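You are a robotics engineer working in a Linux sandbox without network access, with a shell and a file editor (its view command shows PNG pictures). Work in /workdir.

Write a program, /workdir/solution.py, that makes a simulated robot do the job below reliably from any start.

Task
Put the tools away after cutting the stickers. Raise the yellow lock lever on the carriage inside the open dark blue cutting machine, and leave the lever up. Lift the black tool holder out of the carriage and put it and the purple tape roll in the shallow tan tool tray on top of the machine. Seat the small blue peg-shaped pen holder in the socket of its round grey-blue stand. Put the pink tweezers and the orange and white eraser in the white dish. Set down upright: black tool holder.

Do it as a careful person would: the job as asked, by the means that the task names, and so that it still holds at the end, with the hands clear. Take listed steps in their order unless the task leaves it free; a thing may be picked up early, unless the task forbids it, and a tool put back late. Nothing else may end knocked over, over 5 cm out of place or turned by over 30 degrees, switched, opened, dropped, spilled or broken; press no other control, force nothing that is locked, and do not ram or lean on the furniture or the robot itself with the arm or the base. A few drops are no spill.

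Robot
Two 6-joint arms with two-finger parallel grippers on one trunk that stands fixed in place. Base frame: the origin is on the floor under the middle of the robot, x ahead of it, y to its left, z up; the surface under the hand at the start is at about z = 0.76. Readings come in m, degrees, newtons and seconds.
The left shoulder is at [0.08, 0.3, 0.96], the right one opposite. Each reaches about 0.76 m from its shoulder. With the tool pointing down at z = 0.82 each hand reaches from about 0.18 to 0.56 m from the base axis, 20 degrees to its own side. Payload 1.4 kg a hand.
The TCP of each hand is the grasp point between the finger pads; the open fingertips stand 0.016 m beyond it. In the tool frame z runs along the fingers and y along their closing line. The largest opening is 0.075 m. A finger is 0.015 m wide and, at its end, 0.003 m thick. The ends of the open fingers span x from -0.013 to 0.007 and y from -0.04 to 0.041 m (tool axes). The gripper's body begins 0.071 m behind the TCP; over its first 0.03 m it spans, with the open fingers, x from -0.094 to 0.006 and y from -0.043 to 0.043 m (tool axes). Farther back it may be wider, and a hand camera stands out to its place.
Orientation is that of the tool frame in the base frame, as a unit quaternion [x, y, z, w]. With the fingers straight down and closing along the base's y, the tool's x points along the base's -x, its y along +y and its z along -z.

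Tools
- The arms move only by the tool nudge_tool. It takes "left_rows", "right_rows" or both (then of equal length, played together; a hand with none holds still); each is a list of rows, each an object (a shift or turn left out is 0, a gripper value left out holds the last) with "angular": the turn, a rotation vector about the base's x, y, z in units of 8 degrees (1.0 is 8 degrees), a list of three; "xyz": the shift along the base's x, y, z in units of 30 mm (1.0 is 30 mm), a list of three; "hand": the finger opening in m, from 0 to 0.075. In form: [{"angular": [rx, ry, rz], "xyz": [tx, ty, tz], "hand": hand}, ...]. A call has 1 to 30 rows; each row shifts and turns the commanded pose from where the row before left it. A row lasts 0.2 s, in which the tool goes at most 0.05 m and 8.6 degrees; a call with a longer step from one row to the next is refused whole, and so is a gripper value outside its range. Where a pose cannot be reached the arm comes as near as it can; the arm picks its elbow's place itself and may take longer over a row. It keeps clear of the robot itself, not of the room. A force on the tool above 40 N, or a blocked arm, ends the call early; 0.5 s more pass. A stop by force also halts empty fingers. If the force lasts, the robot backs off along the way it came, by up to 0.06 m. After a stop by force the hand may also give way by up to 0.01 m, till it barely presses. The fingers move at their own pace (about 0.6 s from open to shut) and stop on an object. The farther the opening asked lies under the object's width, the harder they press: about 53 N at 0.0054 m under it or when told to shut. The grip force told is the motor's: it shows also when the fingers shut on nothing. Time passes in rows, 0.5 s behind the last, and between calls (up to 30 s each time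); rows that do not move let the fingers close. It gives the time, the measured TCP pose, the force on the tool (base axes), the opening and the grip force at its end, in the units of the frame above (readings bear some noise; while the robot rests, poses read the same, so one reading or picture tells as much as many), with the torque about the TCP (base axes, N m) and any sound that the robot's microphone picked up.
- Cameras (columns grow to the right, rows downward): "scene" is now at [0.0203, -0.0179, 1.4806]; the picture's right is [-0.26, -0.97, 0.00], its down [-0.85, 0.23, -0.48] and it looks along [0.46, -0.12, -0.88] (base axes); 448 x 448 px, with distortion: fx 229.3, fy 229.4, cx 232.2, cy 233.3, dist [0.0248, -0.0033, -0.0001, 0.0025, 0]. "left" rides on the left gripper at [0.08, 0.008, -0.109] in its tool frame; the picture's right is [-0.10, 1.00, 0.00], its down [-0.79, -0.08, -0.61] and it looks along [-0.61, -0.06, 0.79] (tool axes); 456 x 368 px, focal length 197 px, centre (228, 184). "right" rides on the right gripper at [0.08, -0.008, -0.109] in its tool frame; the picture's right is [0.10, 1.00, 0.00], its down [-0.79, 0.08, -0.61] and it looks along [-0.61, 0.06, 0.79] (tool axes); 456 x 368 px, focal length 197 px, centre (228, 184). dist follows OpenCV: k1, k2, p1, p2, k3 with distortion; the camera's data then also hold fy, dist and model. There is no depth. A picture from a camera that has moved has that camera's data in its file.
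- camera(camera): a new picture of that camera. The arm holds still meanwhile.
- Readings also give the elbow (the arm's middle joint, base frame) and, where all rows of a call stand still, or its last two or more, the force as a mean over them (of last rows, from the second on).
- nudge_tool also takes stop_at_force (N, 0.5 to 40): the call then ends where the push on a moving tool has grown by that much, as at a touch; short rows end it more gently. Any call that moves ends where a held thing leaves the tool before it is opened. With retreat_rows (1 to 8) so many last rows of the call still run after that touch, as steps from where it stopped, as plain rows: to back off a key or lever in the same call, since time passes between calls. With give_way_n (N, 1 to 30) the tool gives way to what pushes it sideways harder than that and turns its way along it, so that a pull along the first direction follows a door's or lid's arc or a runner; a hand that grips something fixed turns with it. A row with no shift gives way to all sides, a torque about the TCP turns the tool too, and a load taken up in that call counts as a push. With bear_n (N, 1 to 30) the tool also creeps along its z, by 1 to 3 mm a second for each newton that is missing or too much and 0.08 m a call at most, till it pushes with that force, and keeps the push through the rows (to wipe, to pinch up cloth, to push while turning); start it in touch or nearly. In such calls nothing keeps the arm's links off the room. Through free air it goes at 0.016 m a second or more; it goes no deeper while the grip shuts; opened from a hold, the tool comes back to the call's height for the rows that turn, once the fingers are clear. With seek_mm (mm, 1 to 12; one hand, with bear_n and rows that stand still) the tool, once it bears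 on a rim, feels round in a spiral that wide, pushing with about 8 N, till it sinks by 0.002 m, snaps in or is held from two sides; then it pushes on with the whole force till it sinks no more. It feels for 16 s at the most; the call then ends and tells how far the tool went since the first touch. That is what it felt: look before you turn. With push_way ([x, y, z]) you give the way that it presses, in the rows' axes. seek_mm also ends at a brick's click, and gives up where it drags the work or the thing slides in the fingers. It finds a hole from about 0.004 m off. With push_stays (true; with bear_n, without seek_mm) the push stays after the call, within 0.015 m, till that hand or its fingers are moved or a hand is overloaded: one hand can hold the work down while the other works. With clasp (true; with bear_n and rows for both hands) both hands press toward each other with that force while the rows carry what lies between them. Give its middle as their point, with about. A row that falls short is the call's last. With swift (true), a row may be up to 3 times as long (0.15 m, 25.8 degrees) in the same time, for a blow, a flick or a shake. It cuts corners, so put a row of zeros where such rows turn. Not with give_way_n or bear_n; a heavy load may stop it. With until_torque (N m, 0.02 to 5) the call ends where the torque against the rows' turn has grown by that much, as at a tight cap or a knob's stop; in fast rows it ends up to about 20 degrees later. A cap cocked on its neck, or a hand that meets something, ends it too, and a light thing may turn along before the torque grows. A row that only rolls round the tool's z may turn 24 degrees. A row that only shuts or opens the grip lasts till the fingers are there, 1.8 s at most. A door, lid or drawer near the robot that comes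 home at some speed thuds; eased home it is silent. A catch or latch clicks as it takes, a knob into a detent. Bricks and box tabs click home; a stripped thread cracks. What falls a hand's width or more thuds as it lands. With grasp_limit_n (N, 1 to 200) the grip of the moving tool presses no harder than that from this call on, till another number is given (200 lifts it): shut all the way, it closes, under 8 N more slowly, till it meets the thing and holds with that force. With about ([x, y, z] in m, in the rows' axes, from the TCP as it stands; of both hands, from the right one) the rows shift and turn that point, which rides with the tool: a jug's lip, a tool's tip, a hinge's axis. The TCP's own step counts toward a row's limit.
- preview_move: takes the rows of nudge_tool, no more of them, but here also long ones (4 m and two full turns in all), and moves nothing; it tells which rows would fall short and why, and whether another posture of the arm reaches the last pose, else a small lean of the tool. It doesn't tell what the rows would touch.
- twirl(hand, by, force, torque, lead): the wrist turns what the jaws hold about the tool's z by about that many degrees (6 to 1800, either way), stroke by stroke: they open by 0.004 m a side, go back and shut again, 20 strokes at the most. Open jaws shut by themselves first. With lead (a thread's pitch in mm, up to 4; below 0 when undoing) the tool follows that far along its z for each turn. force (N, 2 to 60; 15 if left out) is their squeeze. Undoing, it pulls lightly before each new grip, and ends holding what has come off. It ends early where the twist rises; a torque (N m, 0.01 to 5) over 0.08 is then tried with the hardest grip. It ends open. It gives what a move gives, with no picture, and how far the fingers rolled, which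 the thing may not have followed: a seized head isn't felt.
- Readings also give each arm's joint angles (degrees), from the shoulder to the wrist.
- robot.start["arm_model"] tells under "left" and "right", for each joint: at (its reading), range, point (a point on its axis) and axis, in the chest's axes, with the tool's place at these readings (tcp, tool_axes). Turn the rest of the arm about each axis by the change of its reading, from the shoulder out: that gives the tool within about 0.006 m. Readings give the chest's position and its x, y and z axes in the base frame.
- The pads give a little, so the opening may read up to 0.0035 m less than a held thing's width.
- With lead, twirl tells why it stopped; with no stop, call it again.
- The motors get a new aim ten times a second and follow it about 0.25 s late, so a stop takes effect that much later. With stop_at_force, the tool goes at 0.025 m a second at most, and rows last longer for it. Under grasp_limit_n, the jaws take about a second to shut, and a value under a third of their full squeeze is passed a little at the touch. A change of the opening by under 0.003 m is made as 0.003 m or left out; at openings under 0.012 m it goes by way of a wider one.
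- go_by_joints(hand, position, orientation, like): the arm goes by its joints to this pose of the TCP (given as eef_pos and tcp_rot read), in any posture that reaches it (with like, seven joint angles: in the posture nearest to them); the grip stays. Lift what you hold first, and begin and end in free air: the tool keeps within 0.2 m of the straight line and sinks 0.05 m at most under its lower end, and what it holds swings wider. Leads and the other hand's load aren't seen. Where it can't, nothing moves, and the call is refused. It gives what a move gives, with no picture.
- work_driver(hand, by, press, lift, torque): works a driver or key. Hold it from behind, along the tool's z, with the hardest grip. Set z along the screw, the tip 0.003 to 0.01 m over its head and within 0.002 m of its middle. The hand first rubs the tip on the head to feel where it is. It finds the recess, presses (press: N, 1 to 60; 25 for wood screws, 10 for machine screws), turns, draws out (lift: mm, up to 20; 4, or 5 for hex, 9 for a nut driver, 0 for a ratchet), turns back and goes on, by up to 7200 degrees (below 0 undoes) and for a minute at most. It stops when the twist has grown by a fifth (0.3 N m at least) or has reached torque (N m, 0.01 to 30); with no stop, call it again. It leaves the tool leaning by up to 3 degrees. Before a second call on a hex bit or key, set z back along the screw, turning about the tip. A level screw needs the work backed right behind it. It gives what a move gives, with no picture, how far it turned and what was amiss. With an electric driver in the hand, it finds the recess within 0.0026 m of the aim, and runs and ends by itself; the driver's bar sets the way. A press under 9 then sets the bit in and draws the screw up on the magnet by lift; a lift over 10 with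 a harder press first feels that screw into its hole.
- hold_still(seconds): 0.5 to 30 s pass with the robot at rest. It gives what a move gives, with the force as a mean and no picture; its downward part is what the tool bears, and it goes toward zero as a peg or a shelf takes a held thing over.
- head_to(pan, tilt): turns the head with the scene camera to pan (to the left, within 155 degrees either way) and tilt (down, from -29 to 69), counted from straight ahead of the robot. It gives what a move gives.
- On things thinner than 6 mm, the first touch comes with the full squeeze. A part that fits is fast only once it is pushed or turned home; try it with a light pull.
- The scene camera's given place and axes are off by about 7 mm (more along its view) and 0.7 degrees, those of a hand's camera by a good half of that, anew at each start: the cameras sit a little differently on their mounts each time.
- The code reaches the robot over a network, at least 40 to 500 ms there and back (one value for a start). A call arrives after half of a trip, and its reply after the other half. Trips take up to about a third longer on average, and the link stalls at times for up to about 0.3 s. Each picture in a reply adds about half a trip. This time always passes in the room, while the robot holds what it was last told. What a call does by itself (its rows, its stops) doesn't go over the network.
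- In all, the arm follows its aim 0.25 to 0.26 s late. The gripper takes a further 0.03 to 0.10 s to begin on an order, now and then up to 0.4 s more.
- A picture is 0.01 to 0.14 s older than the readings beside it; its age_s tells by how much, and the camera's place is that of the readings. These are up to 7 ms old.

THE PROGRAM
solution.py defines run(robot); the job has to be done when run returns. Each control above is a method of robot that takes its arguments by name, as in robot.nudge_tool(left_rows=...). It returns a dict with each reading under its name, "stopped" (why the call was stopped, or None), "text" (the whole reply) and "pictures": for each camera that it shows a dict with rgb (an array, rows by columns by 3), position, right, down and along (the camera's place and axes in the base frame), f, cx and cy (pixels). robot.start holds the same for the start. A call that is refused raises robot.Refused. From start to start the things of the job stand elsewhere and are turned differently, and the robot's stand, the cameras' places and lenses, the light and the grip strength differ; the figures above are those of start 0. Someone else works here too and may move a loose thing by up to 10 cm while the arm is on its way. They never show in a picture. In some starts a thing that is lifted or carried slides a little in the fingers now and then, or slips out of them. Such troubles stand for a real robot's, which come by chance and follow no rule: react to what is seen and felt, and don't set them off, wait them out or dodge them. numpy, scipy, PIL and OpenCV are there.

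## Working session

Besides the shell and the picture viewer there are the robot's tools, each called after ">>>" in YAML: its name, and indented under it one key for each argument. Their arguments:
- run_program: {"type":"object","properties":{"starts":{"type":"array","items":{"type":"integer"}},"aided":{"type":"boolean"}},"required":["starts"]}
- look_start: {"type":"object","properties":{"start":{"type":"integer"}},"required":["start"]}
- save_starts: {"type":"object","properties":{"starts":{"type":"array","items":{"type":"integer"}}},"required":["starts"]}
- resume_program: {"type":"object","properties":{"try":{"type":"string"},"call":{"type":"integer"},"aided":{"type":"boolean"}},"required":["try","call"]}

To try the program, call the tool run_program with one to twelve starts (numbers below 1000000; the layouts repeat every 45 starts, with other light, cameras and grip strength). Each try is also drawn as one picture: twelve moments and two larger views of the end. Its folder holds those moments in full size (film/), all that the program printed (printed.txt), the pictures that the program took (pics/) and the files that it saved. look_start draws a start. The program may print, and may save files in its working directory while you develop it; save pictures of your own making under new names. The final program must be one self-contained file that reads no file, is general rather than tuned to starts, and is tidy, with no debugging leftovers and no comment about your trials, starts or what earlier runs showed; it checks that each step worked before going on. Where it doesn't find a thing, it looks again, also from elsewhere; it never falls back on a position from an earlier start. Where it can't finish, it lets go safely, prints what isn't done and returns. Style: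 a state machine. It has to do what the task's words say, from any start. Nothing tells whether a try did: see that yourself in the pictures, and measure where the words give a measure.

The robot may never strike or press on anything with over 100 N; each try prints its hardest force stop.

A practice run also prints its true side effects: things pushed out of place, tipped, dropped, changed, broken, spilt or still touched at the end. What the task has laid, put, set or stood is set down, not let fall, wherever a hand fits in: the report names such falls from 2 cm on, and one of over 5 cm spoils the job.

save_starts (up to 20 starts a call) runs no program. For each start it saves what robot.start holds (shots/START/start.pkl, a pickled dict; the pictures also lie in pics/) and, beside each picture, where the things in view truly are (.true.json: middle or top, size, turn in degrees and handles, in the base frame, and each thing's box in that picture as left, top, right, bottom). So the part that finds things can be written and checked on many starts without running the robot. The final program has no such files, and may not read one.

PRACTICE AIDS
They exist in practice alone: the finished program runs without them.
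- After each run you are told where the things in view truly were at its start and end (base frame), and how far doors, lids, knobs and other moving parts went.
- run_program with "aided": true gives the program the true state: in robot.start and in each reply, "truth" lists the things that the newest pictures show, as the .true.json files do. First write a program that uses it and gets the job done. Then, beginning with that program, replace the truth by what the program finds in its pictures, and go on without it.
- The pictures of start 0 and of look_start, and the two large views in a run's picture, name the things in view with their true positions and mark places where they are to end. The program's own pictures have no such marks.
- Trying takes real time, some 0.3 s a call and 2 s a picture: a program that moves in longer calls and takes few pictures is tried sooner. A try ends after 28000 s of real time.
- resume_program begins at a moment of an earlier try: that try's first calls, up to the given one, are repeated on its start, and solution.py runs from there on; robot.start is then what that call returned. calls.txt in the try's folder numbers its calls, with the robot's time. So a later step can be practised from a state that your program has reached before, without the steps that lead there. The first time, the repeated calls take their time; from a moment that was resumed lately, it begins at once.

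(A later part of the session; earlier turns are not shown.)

View /workdir/runs/023_start12/all.png

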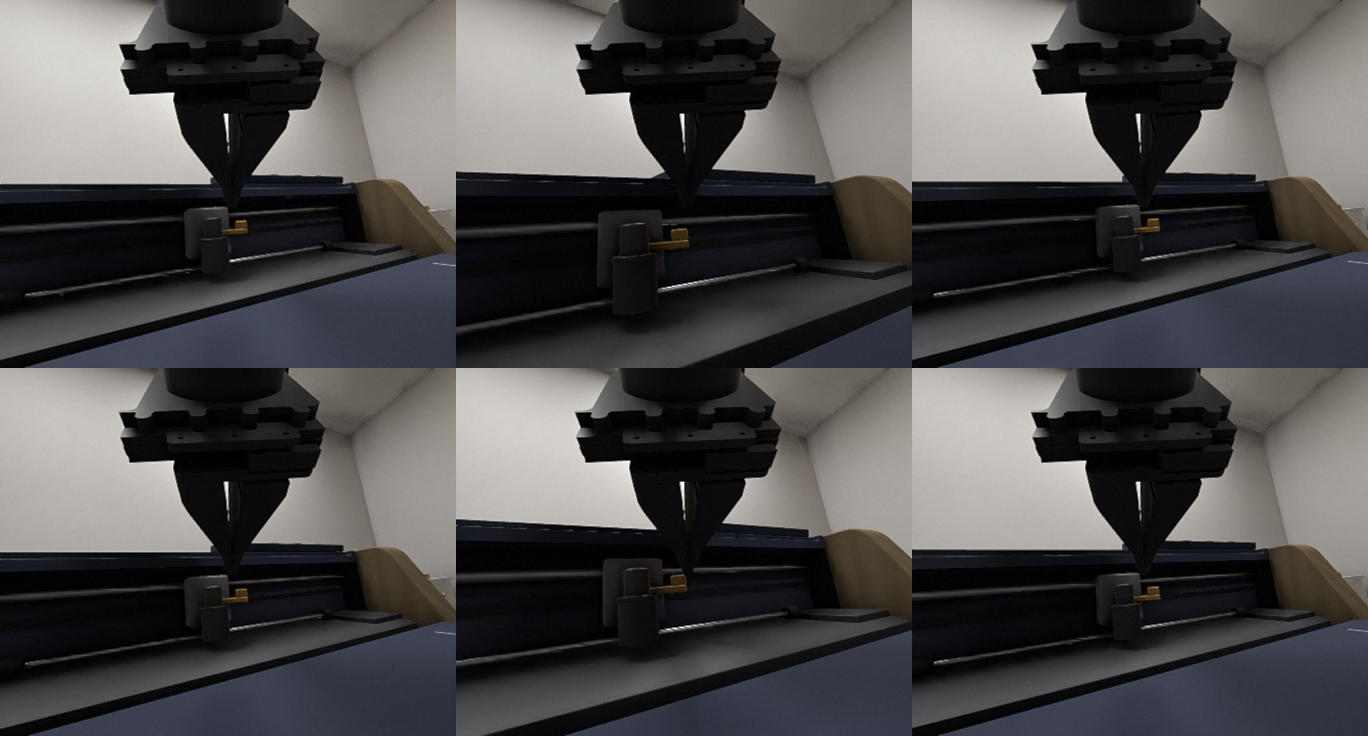

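```bash
cd /workdir && ls && wc -l src/* && cat src/p4*.py
```

```text
dev
pics
runs
shots
solution.py
src
src_bak1
src_bak2
src_bak3
src_bak4
src_bak5
start0
view
   98 src/p1_geometry.py
  245 src/p2_pictures.py
   98 src/p3_models.py
  280 src/p4_arm.py
  266 src/p5_things.py
  313 src/p6_planning.py
  580 src/p7_job.py
 1880 total


# ---------------------------------------------------------------- the arms

class Setback(Exception):
    """A step did not go as planned."""


class Arm:
    """One arm, steered by where its hand truly is in the machine's frame.

    The joint readings are off by some degrees. A Kalman filter learns those errors
    from the hand camera's views of the machine: six joint offsets, a twist of the
    hand, a shift of the shoulder, and six joint plays that fade as the arm moves on.
    """

    JOINTS = [0, 1, 3, 4, 5, 6]
    FRICTION = np.array([0.22, 0.9, 0.6, 0.5, 0.3, 0.35]) * DEG
    LASTING = np.r_[np.array([0.8, 0.4, 0.4, 2.2, 1.6, 2.6, 0.25, 0.25, 0.25]) * DEG,
                    np.array([0.7, 0.7, 0.7, 12, 12, 3]) * MM]
    PLAY = np.array([0.16, 0.1, 0.15, 0.15, 0.2, 0.15]) * DEG
    STRAIGHTEST_ELBOW = 21 * DEG

    def __init__(self, robot, side):
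        self.robot, self.side = robot, side
        self.sign = 1 if side == "left" else -1
        model = robot.start["arm_model"][side]
        self.chest = frame(np.array(robot.start["chest axes"]).T, robot.start["chest position"])
        self.zero = np.radians(model["at"])[self.JOINTS]
        self.limits = np.radians(model["range"])[self.JOINTS].T
        self.limits[0, 2] = max(self.limits[0, 2], self.STRAIGHTEST_ELBOW)
        self.axes = unit(model["axis"])[self.JOINTS]
        self.hubs = np.array(model["point"])[self.JOINTS]
        self.tool = frame(Rotation.from_matrix(np.array(model["tool_axes"]).T).as_matrix(), model["tcp"])
        self.base = np.eye(4)
        self.errors = np.zeros(21)
        self.doubt = np.diag(np.r_[self.LASTING, self.PLAY] ** 2)
        self.lag = np.array([-self.FRICTION, self.FRICTION])
        self.take_readings(robot.start)
        self.command = self.seen_at = self.angles
        self.mount = inverse(self.read_pose) @ Picture(robot.start["pictures"][side], 1).pose
        self.cast = np.ones(3)
        self.load = None
        self.oriented, self.clicks = False, 0

    # kinematics

    def chain(self, angles, base):
        """The tool's pose by the readings, its twist for each joint, and the joints' places."""
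        pose, axes, hubs = frame(origin=np.zeros(angles.shape[:-1] + (3,))) @ base @ self.chest, [], []
        rotations = turn(self.axes * (angles - self.zero)[..., None])
        links = frame(rotations, self.hubs - times(rotations, self.hubs))
        for joint in range(6):
            axes.append(times(pose[..., :3, :3], self.axes[joint]))
            hubs.append(apply(pose, self.hubs[joint]))
            pose = pose @ links[..., joint, :, :]
        pose, axes, hubs = pose @ self.tool, np.stack(axes, -2), np.stack(hubs, -2)
        swing = np.cross(axes, pose[..., None, :3, 3] - hubs)
        return pose, np.swapaxes(np.concatenate([axes, swing], -1), -1, -2), hubs

    def as_read(self, angles):
        return self.chain(angles, np.eye(4))[:2]

    def as_true(self, angles):
        """The tool's estimated true pose, its twist for each joint, and for each error."""
        pose, jacobian, hubs = self.chain(angles, self.base)
        effect = np.zeros(angles.shape[:-1] + (6, 21))
        effect[..., :6] = jacobian
        effect[..., :3, 6:9] = effect[..., 3:, 9:12] = pose[..., :3, :3]
        effect[..., 3:, 12:15] = np.eye(3)
        effect[..., 15:] = jacobian * self.fading(angles)[..., None, None]
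        overhang = apply(pose, [-0.03, 0, -0.125])[..., None, :] - hubs[..., 3:5, :]
        sag = 0.12 * np.einsum("...ij,...ji->...j", jacobian[..., :3, 3:5], np.cross(UP, overhang))
        return twisted(pose, effect @ self.errors + times(jacobian[..., 3:5], sag)), jacobian, effect

    def fading(self, angles):
        return np.exp(-np.linalg.norm(angles - self.seen_at, axis=-1) / (25 * DEG))

    def solve(self, poses, start=None, model=None, margin=2 * DEG, lever=0.2):
        """Joint angles for poses, and whether they reach them. The lever weighs turns against shifts."""
        angles = np.broadcast_to(self.angles if start is None else start, poses.shape[:-2] + (6,))
        low, high = self.limits + [[margin], [-margin]]
        weight = np.array([lever, lever, lever, 1, 1, 1])
        for _ in range(25):
            pose, jacobian = (model or self.as_true)(angles)[:2]
            miss, jacobian = twist_between(pose, poses) * weight, jacobian * weight[:, None]
            if abs(miss).max() < 1e-5:
                break
            pull = times(np.swapaxes(jacobian, -1, -2), miss)
            free = np.where(pull > 0, angles < high, angles > low)
            jacobian = jacobian * free[..., None, :]
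            normal = np.swapaxes(jacobian, -1, -2) @ jacobian
            damping = 2e-5 + 0.2 * np.linalg.norm(miss, axis=-1)[..., None, None] ** 2
            step = np.linalg.solve(normal + damping * np.eye(6), (pull * free)[..., None])[..., 0]
            angles = np.clip(angles + step / np.maximum(1, abs(step).max(-1, keepdims=True) / 0.4), low, high)
        return angles, np.linalg.norm(miss, axis=-1) < 0.5 * MM

    def reach(self, poses, start=None):
        """Joint angles for poses; where one is just out of reach, the tool's lean gives way."""
        angles, reached = self.solve(poses, start)
        if not reached.all():
            angles = self.solve(poses, angles, lever=0.03)[0]
            miss = twist_between(self.as_true(angles)[0], poses)
            trace("  stretch", abs(miss.reshape(-1, 6)).max(0) * ([1 / DEG] * 3 + [1e3] * 3))  # dev
            if abs(miss[..., :3]).max() > 12 * DEG or abs(miss[..., 3:]).max() > 4 * MM:
                raise Setback(f"the {self.side} arm can't reach there")
        return angles

    def facing(self, poses):
        """An easy posture turned toward each pose, to start solving from."""
        x, y, _ = np.moveaxis(apply(inverse(self.base @ self.chest) @ poses, WRIST) - self.hubs[0], -1, 0)
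        return self.zero + np.multiply.outer(np.arctan2(y, x) * self.axes[0, 2] - self.zero[0], np.eye(6)[0])

    def strain(self, angles):
        """A cost that grows near the joints' limits and near a stretched or singular posture."""
        margins = np.minimum(angles - self.limits[0], self.limits[1] - angles)
        jacobian = self.as_read(angles)[1] * np.array([0.2, 0.2, 0.2, 1, 1, 1])[:, None]
        weakest = np.linalg.svd(jacobian, compute_uv=False)[..., -1]
        return 5 * np.exp(-margins / (6 * DEG)).sum(-1) + (0.04 / (weakest + 1e-3)) ** 2

    @property
    def shoulder(self):
        return apply(self.base @ self.chest, self.hubs[0] + (self.hubs[1] - self.hubs[0]) * UP)

    @property
    def pose(self):
        return self.as_true(self.angles)[0]

    def take_readings(self, reply):
        side = self.side
        rotation = Rotation.from_quat(reply[side + "_tcp_rot"]).as_matrix()
        self.read_pose = frame(rotation, reply[side + "_eef_pos"])
        read = np.radians(reply[side + "_joint angles"])[self.JOINTS]
        self.angles = self.solve(self.read_pose, read, self.as_read, -20 * DEG)[0]
        self.opening = reply[side + "_gripper_width"]

    # seeing

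    def picture(self):
        picture = Picture(self.robot.camera(camera=self.side)["pictures"][self.side], self.cast)
        picture.blind = picture.covered(hand_parts(self.opening), self.mount, 3)
        return picture

    def calibrate_camera(self):
        """Finds the camera's place on the hand from the open fingers against a light background."""
        shot = self.robot.camera(camera=self.side)["pictures"][self.side]
        self.cast = colour_cast(shot["rgb"])
        match = search(finger_edges(self.opening), Picture(shot, self.cast), self.mount,
                       doubt_of(0.3, 4), self.mount[:3, 3])
        if match.score > 0.8:
            self.mount = match.camera
        return match.score > 0.8

    def take_bearings(self, picture):
        """Corrects the hand's pose by the machine's edges in the picture; tells if they were found."""
        keep = np.r_[np.ones(15), np.full(6, self.fading(self.angles))]
        self.errors, self.seen_at = self.errors * keep, self.angles
        self.doubt = self.doubt * np.outer(keep, keep) + np.diag(
            np.r_[0.03 * self.LASTING, self.PLAY * np.sqrt(1.1 - keep[15:] ** 2)] ** 2)
        pose, _, effect = self.as_true(self.angles)
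        doubt = effect @ self.doubt @ effect.T
        match = Match(MACHINE, picture, pose @ self.mount, doubt, pose[:3, 3])
        if match.score < 0.8 or np.trace(doubt[:3, :3]) > DEG ** 2:
            match = search(MACHINE, picture, pose @ self.mount, doubt * 1.5, pose[:3, 3])
        self.last_match = match  # dev
        if match.score < 0.6 or match.count * match.score ** 2 < 25:
            return False
        gain = self.doubt @ effect.T @ np.linalg.inv(doubt)
        left = np.linalg.inv(np.linalg.inv(doubt) + match.information)
        self.errors = self.errors + gain @ match.twist
        self.doubt = self.doubt - gain @ (doubt - left) @ gain.T
        return True

    def look(self):
        """A picture with the camera's true pose in the machine's frame."""
        picture = self.picture()
        if self.load:
            picture.blind |= picture.covered(self.load.kind.parts, inverse(self.load.pose) @ self.mount, 4)
        before = self.pose  # dev
        picture.sure = self.take_bearings(picture)
        trace("  look", self.side, picture.sure, "%.2f" % self.last_match.score, self.last_match.count, fmt(before, self.pose))  # dev
        self.oriented |= picture.sure
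        picture.pose = self.pose @ self.mount
        note_look(self, picture)  # dev
        return picture

    # moving

    def nudge(self, rows, **options):
        reply = self.robot.nudge_tool(**{self.side + "_rows": rows}, **options)
        self.take_readings(reply)
        self.clicks += "click" in (reply.get("heard") or "")
        note_move(self)  # dev
        if reply["stopped"]:
            self.command = self.angles
            raise Setback(f"the {self.side} arm was stopped: {reply['stopped']}")
        return reply

    def follow(self, path, learn=True):
        """Goes through joint angles, one a row, leading each joint by what its friction takes."""
        joints = np.arange(6)
        lead, anchor, commands = self.command - self.angles, self.angles, [self.command]
        for angles in path:
            moving, way = abs(angles - anchor) > 0.08 * DEG, (angles > anchor).astype(int)
            lead = np.where(moving, self.lag[way, joints], np.clip(lead, *(0.8 * self.lag)))
            anchor = np.where(moving, angles, anchor)
            commands.append(anchor + lead)
        poses, rows = self.as_read(np.array(commands))[0], []
        for step in twist_between(poses[:-1], poses[1:]):
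            parts = 1 + int(max(np.linalg.norm(step[:3]) / (8.3 * DEG), np.linalg.norm(step[3:]) / 0.048))
            rows += [{"angular": (step[:3] / parts / (8 * DEG)).tolist(),
                      "xyz": (step[3:] / parts / 0.03).tolist()}] * parts
        start = self.angles
        for first in range(0, len(rows), 30):
            self.nudge(rows[first:first + 30])
        self.command = commands[-1]
        if learn:
            way = (lead > self.lag.mean(0)).astype(int)
            behind = self.command - self.angles - self.lag[way, joints]
            sliding = (abs(self.angles - start) > 0.15 * DEG) & (abs(lead - self.lag[way, joints]) < 1e-9)
            if abs(self.command - self.angles - lead).max() > 4.5 * DEG:
                trace("  resync", np.degrees(self.command - self.angles - lead))  # dev
                self.command = self.angles + lead
            else:
                self.lag[way, joints] += 0.5 * sliding * np.clip(behind, -self.FRICTION / 2, self.FRICTION / 2)

    def glide(self, *poses, speed=0.08, learn=True):
        """Goes along straight lines through poses, easing in and out."""
        corners = np.array([self.pose, *poses])
        steps = twist_between(corners[:-1], corners[1:])
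        lengths = np.maximum(np.linalg.norm(steps[:, 3:], axis=1), 0.2 * np.linalg.norm(steps[:, :3], axis=1))
        run = np.r_[0, np.cumsum(lengths + 1e-9)]
        place = np.interp(eased(run[-1] / speed) * run[-1], run, np.arange(len(run)))
        leg = np.minimum(place.astype(int), len(steps) - 1)
        self.follow(self.reach(twisted(corners[leg], steps[leg] * (place - leg)[:, None])), learn)

    def settle(self, pose, tolerance=1 * MM):
        """Corrects the last millimetres in free air."""
        for _ in range(3):
            if np.linalg.norm(pose[:3, 3] - self.pose[:3, 3]) > tolerance:
                self.glide(pose, speed=0.02)

    def sink(self, pose, tolerance):
        """Goes down slowly to the pose; tells if nothing kept the hand above it."""
        self.glide(pose, speed=0.012, learn=False)
        trace("  sink", fmt(pose, self.pose))  # dev
        return self.pose[2, 3] - pose[2, 3] < tolerance

    def touch_down(self, pose, beyond):
        """Sinks to the pose, and at most that much farther, until something bears the hand."""
        for depth in np.arange(2 * MM, beyond + MM, 3 * MM):
            if not self.sink(moved(pose, -depth * UP), 3.5 * MM):
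                break

    def swing(self, *postures):
        """Goes through joint angles at an even pace."""
        corners = np.array([self.angles, *postures])
        pace = np.array([3.0, 3.0, 2.5, 1.6, 1.6, 1.6])
        run = np.r_[0, np.cumsum((abs(np.diff(corners, axis=0)) * pace).max(1) + 1e-9)]
        times_of = eased(run[-1] * 1.2) * run[-1]
        self.follow(np.array([np.interp(times_of, run, column) for column in corners.T]).T)

    def relax(self):
        """Takes all lead out of the command, so that the hand stays put when contact changes."""
        step = twist_between(*self.as_read(np.array([self.command, self.angles]))[0])
        self.command = self.angles
        self.nudge([{"angular": (step[:3] / (16 * DEG)).tolist(), "xyz": (step[3:] / 0.06).tolist()}] * 2)

    def holds(self):
        return self.load is not None and self.load.grip.fits(self.opening)

    def fingers(self, opening, force=200):
        self.nudge([{"hand": float(opening)}, {}], grasp_limit_n=force)


def eased(seconds):
    """The share of a move that is done after each row."""
    count = int(np.ceil(seconds * 1.3 / 0.2)) + 1
    speed = np.minimum(1, np.minimum(np.arange(count) + 1, (count - np.arange(count)) * 0.6) / max(1, count / 4))
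    return np.cumsum(speed) / speed.sum()
```

```bash
cd /workdir && cat src/p7*.py
```

```text
# ---------------------------------------------------------------- the job

LEVER = "lever"
CHORES = {HOLDER: "the tray", TAPE: "the tray", PEN: "its stand", TWEEZERS: "the dish", ERASER: "the dish"}
CONTAINERS = {PEN: STAND, TWEEZERS: DISH, ERASER: DISH}
MOST_TRIES = 8
MOST_SETBACKS = 45

# Where the fingertips stand while the hand's camera looks at the lever.
LEVER_VIEW = np.array([-48, 10, 868]) * MM
# The holder's way (mm) out of the sleeve, clear of the housing's lip above it.
SLEEVE_EXIT = np.array([(0, 0, 25), (-3, 0, 33), (-8, 0, 39), (-35, 0, 48)]) * MM
# The nib's way round the socket's wall, a point for each row; it draws the loose stand to its middle.
STIRRING = np.array([yawed(30 * row) @ [np.interp(row, (0, 2, 12, 27, 29), (2, 5.5, 4.8, 4.3, 0)), 0, 20.5]
                     for row in range(30)]) * MM
# Places to look at for a thing that is missing.
LOOKOUTS = [np.array([x, y, TABLE]) for x, y in product((-0.28, -0.1), (0.42, -0.42, 0.14, -0.14))]
LOOKOUTS.append(np.array([0.07, 0.1, TRAY_FLOOR]))


class Job:
    """The state machine: each state is a method that returns the next one."""

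    def __init__(self, robot):
        self.robot = robot
        self.arms = [Arm(robot, "left"), Arm(robot, "right")]
        self.direction = robot.start["head pan, tilt"][0]
        self.located = False
        self.carriage, self.lever = 0.0, 0
        self.things, self.last_places = {HOLDER: self.holder_in_sleeve()}, {}
        self.done, self.tries, self.failures = set(), Counter(), defaultdict(list)
        self.chore = self.arm = self.plan = self.release = None

    def run(self):
        state, setbacks = self.prepare, 0
        while state:
            trace("==", state.__name__, getattr(self.chore, "name", self.chore))  # dev
            try:
                state = state()
            except (Setback, self.robot.Refused) as trouble:
                print("Setback:", trouble)
                trace("SETBACK", trouble)  # dev
                self.tries[self.chore] += 1
                setbacks += 1
                state = self.recover if setbacks < MOST_SETBACKS else self.give_up
        self.report()

    def report(self):
        if LEVER not in self.done:
            print("Not done: raising the lock lever.")
        for kind, place in CHORES.items():
            if kind not in self.done:
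                print(f"Not done: putting the {kind.name} in {place}.")

    # states

    def prepare(self):
        """Calibrates the hands' cameras against the wall."""
        for arm in self.arms:
            arm.glide(moved(arm.pose, 0.1 * UP), speed=0.15)
            for heading, lean in ((0, 60), (30 * arm.sign, 70), (-20 * arm.sign, 75)):
                arm.swing(arm.solve(frame(aim(heading, lean), [0.45, 0.33 * arm.sign, 1.1]))[0])
                if arm.calibrate_camera():
                    break
            self.park(arm)
        return self.survey

    def survey(self):
        """Looks over the table with the head, with both arms out of the way."""
        for arm in self.arms:
            self.park(arm)
        chores = [kind for kind in CHORES if kind not in self.done]
        unseen = [kind for kind in (DISH, STAND, TAPE, ERASER, TWEEZERS, PEN)
                  if kind in chores or kind in map(CONTAINERS.get, chores)]
        for pan, tilt in ((0, 54), (-20, 48), (20, 60), (-45, 50), (45, 50)):
            if self.located and not unseen:
                break
            self.robot.head_to(pan=self.direction + pan, tilt=tilt)
            shot = self.robot.camera(camera="scene")["pictures"]["scene"]
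            picture = Picture(shot, colour_cast(shot["rgb"]))
            if self.place_head_camera(picture):
                unseen = [kind for kind in unseen if not self.notice(kind, picture) and kind not in self.things]
        return self.choose if self.located else None

    def choose(self):
        """Takes up the first step that is still open."""
        for self.chore in (LEVER, *CHORES):
            locked = self.chore is HOLDER and LEVER not in self.done
            if self.chore not in self.done and self.tries[self.chore] < MOST_TRIES and not locked:
                return self.unlock if self.chore is LEVER else self.approach
        return None

    def unlock(self):
        """Swings the lock lever round with the tips of the shut fingers, until it clicks into its open stop."""
        tries, before = self.tries[LEVER], min(self.lever, 45)
        stroke = lever_stroke(before - 22, LEVER_OPEN + 3 + 2 * min(tries, 3))
        rolls = (0,) if before < 30 else (0, -25, 25, -45, 45)
        arm, rotation = plan_poke(self.arms, stroke[[0, 6]], rolls, self.obstacles())
        trace("poke", arm.side, describe(frame(rotation)))  # dev

        def tip_at(points):
            return frame(rotation, points + [0, self.carriage, 0] - rotation @ [0, 0, 0.016])

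        self.use(arm, SLEEVE)
        self.travel(tip_at(LEVER_VIEW + [-0.025, 0, 0.03]))
        arm.look()
        arm.fingers(0, 20)
        arm.glide(tip_at(LEVER_VIEW))
        if abs(min(self.measure_lever(), 45) - before) > 10:
            raise Setback("the lock lever stands otherwise than thought")
        for point in (stroke[0] + [-0.01, 0.001, 0.0005], stroke[0]):
            arm.glide(tip_at(point), speed=0.025)
            self.find_carriage()
            arm.settle(tip_at(point))
        clicks = arm.clicks
        with suppress(Setback):
            for way in (stroke[1:6], *stroke[6:, None]):
                if arm.clicks == clicks:
                    arm.glide(*tip_at(way), speed=0.015, learn=False)
        arm.glide(moved(arm.pose, [-0.028, 0, 0.004]), tip_at(LEVER_VIEW), speed=0.04)
        if self.measure_lever() < 45 or arm.clicks == clicks and tries < 3:
            raise Setback("the lock lever is not yet at its stop")
        self.done.add(LEVER)
        return self.choose

    def hunt(self):
        """Looks for a missing thing with the hands' cameras, first where it last was."""
        kind = CONTAINERS[self.chore] if self.chore in self.things else self.chore
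        places = LOOKOUTS
        if kind in self.last_places:
            last = self.last_places[kind]
            places = [last] + sorted(LOOKOUTS, key=lambda place: apart(place, last))
        for place in places:
            self.use(self.nearest_arm(place))
            for picture in self.views(place, 1):
                if kind in CHORES and self.is_placed(kind, picture):
                    self.done.add(kind)
                    return self.survey
                if self.notice(kind, picture):
                    return self.approach
        if kind is HOLDER:
            self.things[HOLDER] = self.holder_in_sleeve()
        self.tries[self.chore] += 2
        raise Setback(f"the {kind.name} can't be found")

    def approach(self):
        """Brings the open hand over the thing, following it if it has been moved."""
        kind = self.chore
        if kind not in self.things or CONTAINERS.get(kind, kind) not in self.things:
            return self.hunt
        planned = self.things[kind]
        self.plan = self.direct_plan()
        if not planned.in_sleeve:
            self.use(self.plan.arm if self.plan else self.nearest_arm(planned.middle))
            self.find(kind, self.views(planned.middle, 2))
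        for _ in range(4):
            if self.plan is None or self.has_moved(planned, 0.015):
                planned = self.things[kind]
                self.plan = self.direct_plan() or self.plan_by_stages()
            trace("plan", self.plan.arm.side, describe(self.grasp_pose()))  # dev
            self.use(self.plan.arm, planned.middle)
            if planned.in_sleeve:
                return self.extract
            self.travel(raised(self.arm, self.grasp_pose(), 0.06))
            self.find(kind, self.glances(planned.middle))
            if not self.has_moved(planned, 0.015):
                return self.grasp
        raise Setback(f"the {kind.name} does not keep still")

    def extract(self):
        """Takes the holder by its head and draws it out of the sleeve."""
        arm, before = self.arm, np.array([-0.02, 0, 0.006])
        self.travel(moved(self.grasp_pose(), [-0.045, 0, 0.02]))
        arm.fingers(self.plan.load.grip.opening)
        self.find_carriage()
        arm.glide(moved(self.grasp_pose(), before), speed=0.03)
        self.find_carriage()
        arm.settle(moved(self.grasp_pose(), before))
        arm.glide(moved(self.grasp_pose(), 2 * MM * UP), speed=0.02)
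        arm.look()
        arm.settle(self.grasp_pose(), 0.8 * MM)
        self.close_on_thing()
        start = arm.pose
        arm.glide(moved(start, SLEEVE_EXIT[0]), speed=0.015, learn=False)
        trace("  lifted", fmt(start, arm.pose))  # dev
        if arm.pose[2, 3] - start[2, 3] < 0.008:
            arm.glide(start, speed=0.02, learn=False)
            self.let_go()
            self.done.discard(LEVER)
            raise Setback("the holder does not come out")
        arm.glide(*moved(start, SLEEVE_EXIT[1:]), speed=0.02, learn=False)
        return self.carry

    def grasp(self):
        """Sinks round the thing after a last look, shuts the fingers and lifts it."""
        arm, kind, planned = self.arm, self.chore, self.things[self.chore]
        if np.linalg.norm(twist_between(arm.pose, raised(arm, self.grasp_pose(), 0.06))[3:]) > 0.02:
            self.travel(raised(arm, self.grasp_pose(), 0.06))
        arm.fingers(self.plan.load.grip.opening)
        arm.glide(raised(arm, self.grasp_pose(), 0.022), speed=0.05)
        self.notice(kind, arm.look())
        if self.has_moved(planned, 0.01):
            raise Setback(f"the {kind.name} has been moved")
        arm.settle(raised(arm, self.grasp_pose(), 0.022), 1.5 * MM)
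        if kind in (HOLDER, PEN):
            arm.glide(self.grasp_pose(), speed=0.025)
            arm.settle(self.grasp_pose())
        else:
            arm.glide(moved(self.grasp_pose(), 6 * MM * UP), speed=0.025)
            arm.settle(moved(self.grasp_pose(), 6 * MM * UP), 1.5 * MM)
            arm.touch_down(self.grasp_pose(), 0.011)
            arm.relax()
        self.close_on_thing()
        arm.glide(raised(arm, arm.pose, 0.045), speed=0.04, learn=False)
        return self.carry

    def carry(self):
        """Brings the thing over its place, following the stand or the dish if that has been moved."""
        kind, container = self.chore, CONTAINERS.get(self.chore)
        for _ in range(4):
            if container and container not in self.things or not self.hover(goals(kind, self.things)):
                return self.put_aside
            if not container:
                self.arm.look()
                return self.set_down
            planned = self.things[container]
            self.find(container, self.glances(planned.middle))
            if not self.has_moved(planned, 0.015):
                self.release = moved(self.release, self.things[container].middle - planned.middle)
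                self.travel(raised(self.arm, self.release, 0.045))
                return self.seat if container is STAND else self.set_down
        raise Setback(f"the {container.name} does not keep still")

    def seat(self):
        """Centres the stand with the pen holder's nib, and sinks the barrel into the socket."""
        arm, planned = self.arm, self.things[STAND]
        arm.glide(moved(self.release, 0.032 * UP), speed=0.04)
        self.notice(STAND, arm.look())
        if self.has_moved(planned, 0.008):
            raise Setback("the stand has been moved")
        aim_at = moved(self.release, self.things[STAND].middle - planned.middle)
        inward = unit((arm.shoulder - aim_at[:3, 3]) * [1, 1, 0]) * MM
        for length, angle in ((0, 0), (5, 0), (5, 180), (5, 90), (5, -90), (9, 0), (9, 180)):
            self.release = moved(aim_at, length * yawed(angle) @ inward)
            arm.settle(moved(self.release, 0.032 * UP))
            if arm.sink(moved(self.release, 0.019 * UP), 4 * MM):
                break
        else:
            raise Setback("the nib misses the socket")
        for bias in (0.6, 1.4, 0, 2, 1):
            arm.glide(moved(self.release, STIRRING[-1]), speed=0.02, learn=False)
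            arm.follow(arm.reach(moved(self.release, STIRRING)), learn=False)
            arm.settle(moved(self.release, 0.0195 * UP + bias * inward), 0.6 * MM)
            if arm.sink(moved(self.release, 0.009 * UP + bias * inward), 4.5 * MM):
                self.lay_down(0.002)
                return self.check
        raise Setback("the pen holder does not enter the socket")

    def set_down(self):
        self.descend()
        return self.check

    def put_aside(self):
        """Puts the thing on a free place, to take it anew or with the other hand."""
        self.tries[self.chore] += 1
        if not self.hover(self.spare_places()):
            raise Setback(f"there is no free place for the {self.chore.name}")
        self.arm.look()
        self.descend()
        return self.survey

    def check(self):
        """Looks whether the thing is where it belongs, and whether its neighbour still is."""
        kind = self.chore
        doubtful = [other for other in self.done & set(CHORES) if CHORES[other] == CHORES[kind]] + [kind]
        self.done.add(kind)
        for picture in self.views(self.things[kind].middle, 3):
            doubtful = [other for other in doubtful if not self.is_placed(other, picture)]
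            trace("doubtful", [other.name for other in doubtful])  # dev
            if not doubtful:
                break
            for other in doubtful:
                seen = CONTAINERS.get(other) is DISH and self.likeliest(other, self.beside_dish(picture))
                if seen and (seen.exact or seen.score > 0.65):
                    self.things[other] = seen
                    self.done.discard(other)
        for other in doubtful:
            if CONTAINERS.get(other) is not DISH:
                self.done.discard(other)
                self.lose(other)
        if not self.done.issuperset(doubtful):
            raise Setback(f"not all is in {CHORES[kind]}")
        return self.survey

    def recover(self):
        """Gets the hand back into free air, and goes on with what it holds or looks anew."""
        arm, kind = self.arm, self.chore
        if arm is None:
            return self.survey
        if arm.holds():
            if self.room() < 0.02:
                arm.glide(raised(arm, arm.pose, 0.025), speed=0.03, learn=False)
            return self.carry if self.tries[kind] % 3 and self.tries[kind] < MOST_TRIES else self.put_aside
        if arm.load:
            place, arm.load = (arm.pose @ arm.load.pose)[:3, 3], None
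            if not (kind is HOLDER and apart(place, self.holder_in_sleeve().middle) < 0.005):
                self.lose(kind, place * [1, 1, 0] + TABLE * UP)
        if self.room() < 0.03:
            arm.glide(withdrawn(arm.pose, 0.035), speed=0.03, learn=False)
        return self.survey

    def give_up(self):
        """Sets what is still held down on whatever lies below it."""
        with suppress(Setback, self.robot.Refused):
            if self.arm and self.arm.holds():
                self.arm.touch_down(self.arm.pose, 0.3)
                self.let_go()
            for arm in self.arms:
                self.park(arm)

    # seeing

    def place_head_camera(self, picture):
        """Gives the head camera's picture its pose in the machine's frame; tells if that worked."""
        if not self.located:
            base = find_machine(picture)
            if base is None:
                return False
            for arm in self.arms:
                arm.base = base
            x, y, _ = apply(inverse(base), [-0.15, 0, 0])
            self.direction, self.located = np.arctan2(y, x) / DEG, True
        match = search(MACHINE, picture, self.arms[0].base @ picture.pose, doubt_of(0.7, 8), SLEEVE)
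        picture.pose = match.camera
        return match.score > 0.5

    def views(self, point, count):
        """Up to so many pictures of the point and the machine from well above, each from another side."""
        arm = self.arm
        poses, costs = viewpoints(arm, point, self.obstacles())
        for _ in range(count + 3):
            if not count or costs.min() == np.inf:
                return
            best = poses[costs.argmin()]
            self.travel(best)
            if not arm.load and arm.opening < 0.04:
                arm.fingers(0.075)
            picture = arm.look()
            costs += 5 * alike(poses, best)
            if arm.oriented:
                count -= 1
                yield picture

    def glances(self, point):
        """Pictures of a point under the hand, stepping aside in case the load hides it."""
        arm, hovering = self.arm, self.arm.pose
        yield arm.look()
        if arm.load:
            with suppress(Setback):
                self.travel(moved(hovering, 0.05 * unit(np.cross(hovering[:3, 1], UP)) + 0.02 * UP))
                yield arm.look()
        yield from self.views(point, 2)

    def notice(self, kind, picture):
        """Brings the thing's place up to date by the picture; tells if that shows the thing."""
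        if CONTAINERS.get(kind) is DISH:
            picture = self.beside_dish(picture)
        known = self.things.get(kind)
        followed = known and known.refined(picture)
        seen = followed
        if not (followed and known.exact and followed.score > 0.85):
            seen = self.likeliest(kind, picture) or followed
            if followed and known.exact and (not seen.exact or seen.score < followed.score):
                seen = followed
        if seen is None:
            return False
        if known and known.exact and not seen.exact and seen.pose[:3, 0] @ known.pose[:3, 0] < -0.9:
            seen = Sighting(kind, seen.pose @ frame(yawed(180)), seen.floor, seen.score)
        if not (known and known.exact) or seen.exact or seen.differs(known, 0.015):
            self.things[kind] = seen
        trace_thing(self, seen)  # dev
        return True

    def beside_dish(self, picture):
        return picture.without([apply(self.things[DISH].pose, DISH.points)]) if DISH in self.things else picture

    def likeliest(self, kind, picture):
        """The best sighting of the thing by its colour, given where it and the other things were; or None."""
        known = self.things.get(kind)
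        expected = known.middle if known else self.last_places.get(kind)
        others = [thing for thing in self.things.values()
                  if kind not in (thing.kind, CONTAINERS.get(thing.kind))]

        def merit(sighting):
            if any(apart(sighting.middle, other.middle) < 0.02 and other.score > sighting.score for other in others):
                return 0
            if expected is None:
                return sighting.score - 0.3 * (sighting.middle[0] > -0.03 or sighting.floor != TABLE)
            return sighting.score - 2 * max(apart(sighting.middle, expected) - 0.12, 0)

        best = max((seen for seen in sightings(kind, picture) if not picture.grazes(seen.middle)),
                   key=merit, default=None)
        if not (best and merit(best) > (0.5 if known else kind.least)): trace("  not seen", kind.name, best and "%.2f %s" % (best.score, best.middle * 1e3))  # dev
        return best if best and merit(best) > (0.5 if known else kind.least) else None

    def find(self, kind, pictures):
        """Goes through the pictures until one shows the thing; if none does, the thing is missing."""
        if not any(self.notice(kind, picture) for picture in pictures):
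            self.lose(kind)
            raise Setback(f"the {kind.name} is not where it was")

    def lose(self, kind, place=None):
        known = self.things.pop(kind)
        self.last_places[kind] = known.middle if place is None else place

    def has_moved(self, earlier, tolerance):
        return self.things[earlier.kind].differs(earlier, tolerance)

    def holder_in_sleeve(self):
        return Sighting(HOLDER, frame(origin=SLEEVE + [0, self.carriage, 0]), SLEEVE[2], 1)

    def find_carriage(self):
        """A close picture of the carriage, from which its place along the rail is measured."""
        picture = self.arm.look()
        camera = moved(picture.pose, [0, -self.carriage, 0])
        match = search(CARRIAGE, picture, camera, doubt_of(0, (0, 5, 1)), SLEEVE)
        if match.score > 0.45:
            self.carriage -= match.twist[4]
        trace("  carriage %.2f %d %.1f" % (match.score, match.count, self.carriage * 1e3))  # dev
        if HOLDER in self.things and self.things[HOLDER].in_sleeve:
            self.things[HOLDER] = self.holder_in_sleeve()
        return picture

    def measure_lever(self):
        angle = lever_angle(self.find_carriage(), self.carriage)
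        trace("lever angle", angle)  # dev
        if angle is None:
            raise Setback("the lock lever can't be seen")
        self.lever = angle
        return angle

    def is_placed(self, kind, picture):
        """Whether the picture shows the thing where it belongs."""
        if kind is HOLDER:
            place = self.things[kind].middle if kind in self.things else self.last_places[kind]
            return in_tray(place) and stands_in_tray(picture, place)
        if kind is TAPE:
            return any(in_tray(seen.middle) and seen.score > 0.5 for seen in sightings(kind, picture, level(TRAY_FLOOR)))
        container = CONTAINERS[kind]
        if container not in self.things:
            return False
        self.notice(container, picture)
        if container is DISH:
            return seen_in_dish(kind, picture, self.things[DISH])
        return any(apart(seen.middle, self.things[STAND].middle) < 0.007 and seen.upright
                   for seen in sightings(kind, picture, level(TABLE + 4 * MM)))

    # planning

    def obstacles(self, at_goal=False):
        """All that the hand must keep clear of, apart from the thing that it is to handle."""
        left_out = [self.chore] + [TWEEZERS] * (at_goal and self.chore is ERASER and TWEEZERS in self.done)
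        return (FURNITURE + [block(*extent, self.arms[0].base) for extent in ROBOT_STAND]
                + [row for kind, thing in self.things.items() if kind not in left_out for row in prisms(thing)])

    def nearest_arm(self, place):
        return min(self.arms, key=lambda arm: apart(arm.shoulder, place))

    def spare_places(self):
        goal = self.things.get(CONTAINERS.get(self.chore))
        return spare_places(self.chore, self.things, self.nearest_arm(goal.middle if goal else LOOKOUTS[-1]))

    def direct_plan(self):
        return plan_grasp(self.arms, self.things[self.chore], goals(self.chore, self.things),
                          self.obstacles(), self.obstacles(True), self.failures[self.chore])

    def plan_by_stages(self):
        plan = plan_grasp(self.arms, self.things[self.chore], self.spare_places(),
                          self.obstacles(), self.obstacles(), self.failures[self.chore])
        if plan is None:
            raise Setback(f"there is no way to take the {self.chore.name}")
        return plan

    def grasp_pose(self):
        return self.things[self.chore].pose @ self.plan.tool

    def surroundings(self, arm):
        """The spheres that cover the hand and its load, and all that they can run into."""
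        spheres, obstacles = hand_spheres(arm, arm.opening), self.obstacles()
        if arm.load:
            return np.r_[spheres, arm.load.spheres()], obstacles
        return spheres, obstacles + (prisms(self.things[self.chore]) if self.chore in self.things else [])

    def room(self):
        return gaps(self.arm.pose, *self.surroundings(self.arm)).min()

    # moving

    def use(self, arm, place=None):
        """Changes over to this arm; given a place, makes sure that it has its bearings near there."""
        if self.arm and self.arm is not arm:
            self.park(self.arm)
        self.arm = arm
        if place is not None and not arm.oriented and not list(self.views(place, 1)):
            raise Setback(f"the {arm.side} hand's camera doesn't find the machine")

    def travel(self, pose):
        arm = self.arm
        if np.linalg.norm(twist_between(arm.pose, pose)) < 0.02:
            return
        arm.swing(*plan_route(arm, arm.reach(pose, arm.facing(pose)), *self.surroundings(arm)))
        trace("  travelled", describe(pose), pose[:3, 3] * 1e3, fmt(pose, arm.pose))  # dev

    def park(self, arm):
        """Takes the arm aside, out of the head camera's view of the work."""
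        heading = arm.sign * (65 + max(0, arm.sign * self.direction))
        place = apply(arm.chest, arm.hubs[0]) * [1, 1, 0] + yawed(heading) @ [0.29, 0, 1.0]
        pose = frame(aim(heading, 10), place)
        angles = arm.solve(pose, arm.facing(arm.base @ pose), arm.as_read)[0]
        if abs(angles - arm.angles).max() > 15 * DEG:
            arm.swing(*(plan_route(arm, angles, *self.surroundings(arm)) if self.located else [angles]))

    def hover(self, targets):
        """Takes the load over the best of the targets; tells if there is one within reach."""
        self.check_grip()
        self.release = plan_release(self.arm, self.arm.load, targets, self.obstacles(True))[1]
        if self.release is not None:
            self.travel(raised(self.arm, self.release, 0.045))
            self.check_grip()
        return self.release is not None

    def close_on_thing(self):
        arm, load = self.arm, self.plan.load
        trace("  closing", fmt(self.grasp_pose(), arm.pose))  # dev
        arm.fingers(0, load.grip.force)
        trace("  closed %.1f" % (arm.opening * 1e3), fmt(self.grasp_pose(), arm.pose))  # dev
        if not load.grip.fits(arm.opening):
            self.failures[self.chore].append(arm.pose)
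            arm.fingers(load.grip.opening)
            if self.things[self.chore].in_sleeve:
                self.lose(HOLDER)
            raise Setback(f"the fingers did not get the {self.chore.name}")
        arm.load = load

    def check_grip(self):
        if not self.arm.holds():
            raise Setback(f"the {self.chore.name} is no longer in the fingers")

    def descend(self):
        """Sinks from hovering and sets the load down."""
        arm, near = self.arm, moved(self.release, 0.008 * UP)
        arm.glide(near, speed=0.04)
        if self.chore in (HOLDER, PEN):
            arm.look()
        arm.settle(near, 1.2 * MM)
        self.lay_down(0.008)

    def lay_down(self, beyond):
        """Sinks until the load is borne, and lets go of it."""
        arm = self.arm
        self.check_grip()
        arm.touch_down(self.release, beyond)
        pose = self.release @ arm.load.pose
        self.things[self.chore] = Sighting(self.chore, pose, apply(pose, self.chore.points)[:, 2].min(), 0.5, True)
        self.let_go()

    def let_go(self):
        """Opens the fingers without a jerk and draws them away."""
        arm, grip = self.arm, self.arm.load.grip
        arm.relax()
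        arm.load = None
        arm.fingers(min(grip.width + (0.022 if self.chore in (HOLDER, PEN) else 0.008), 0.075))
        arm.glide(withdrawn(arm.pose, 0.02), speed=0.03, learn=False)
        arm.glide(withdrawn(arm.pose, 0.03), speed=0.06)


def run(robot):
    Job(robot).run()
```

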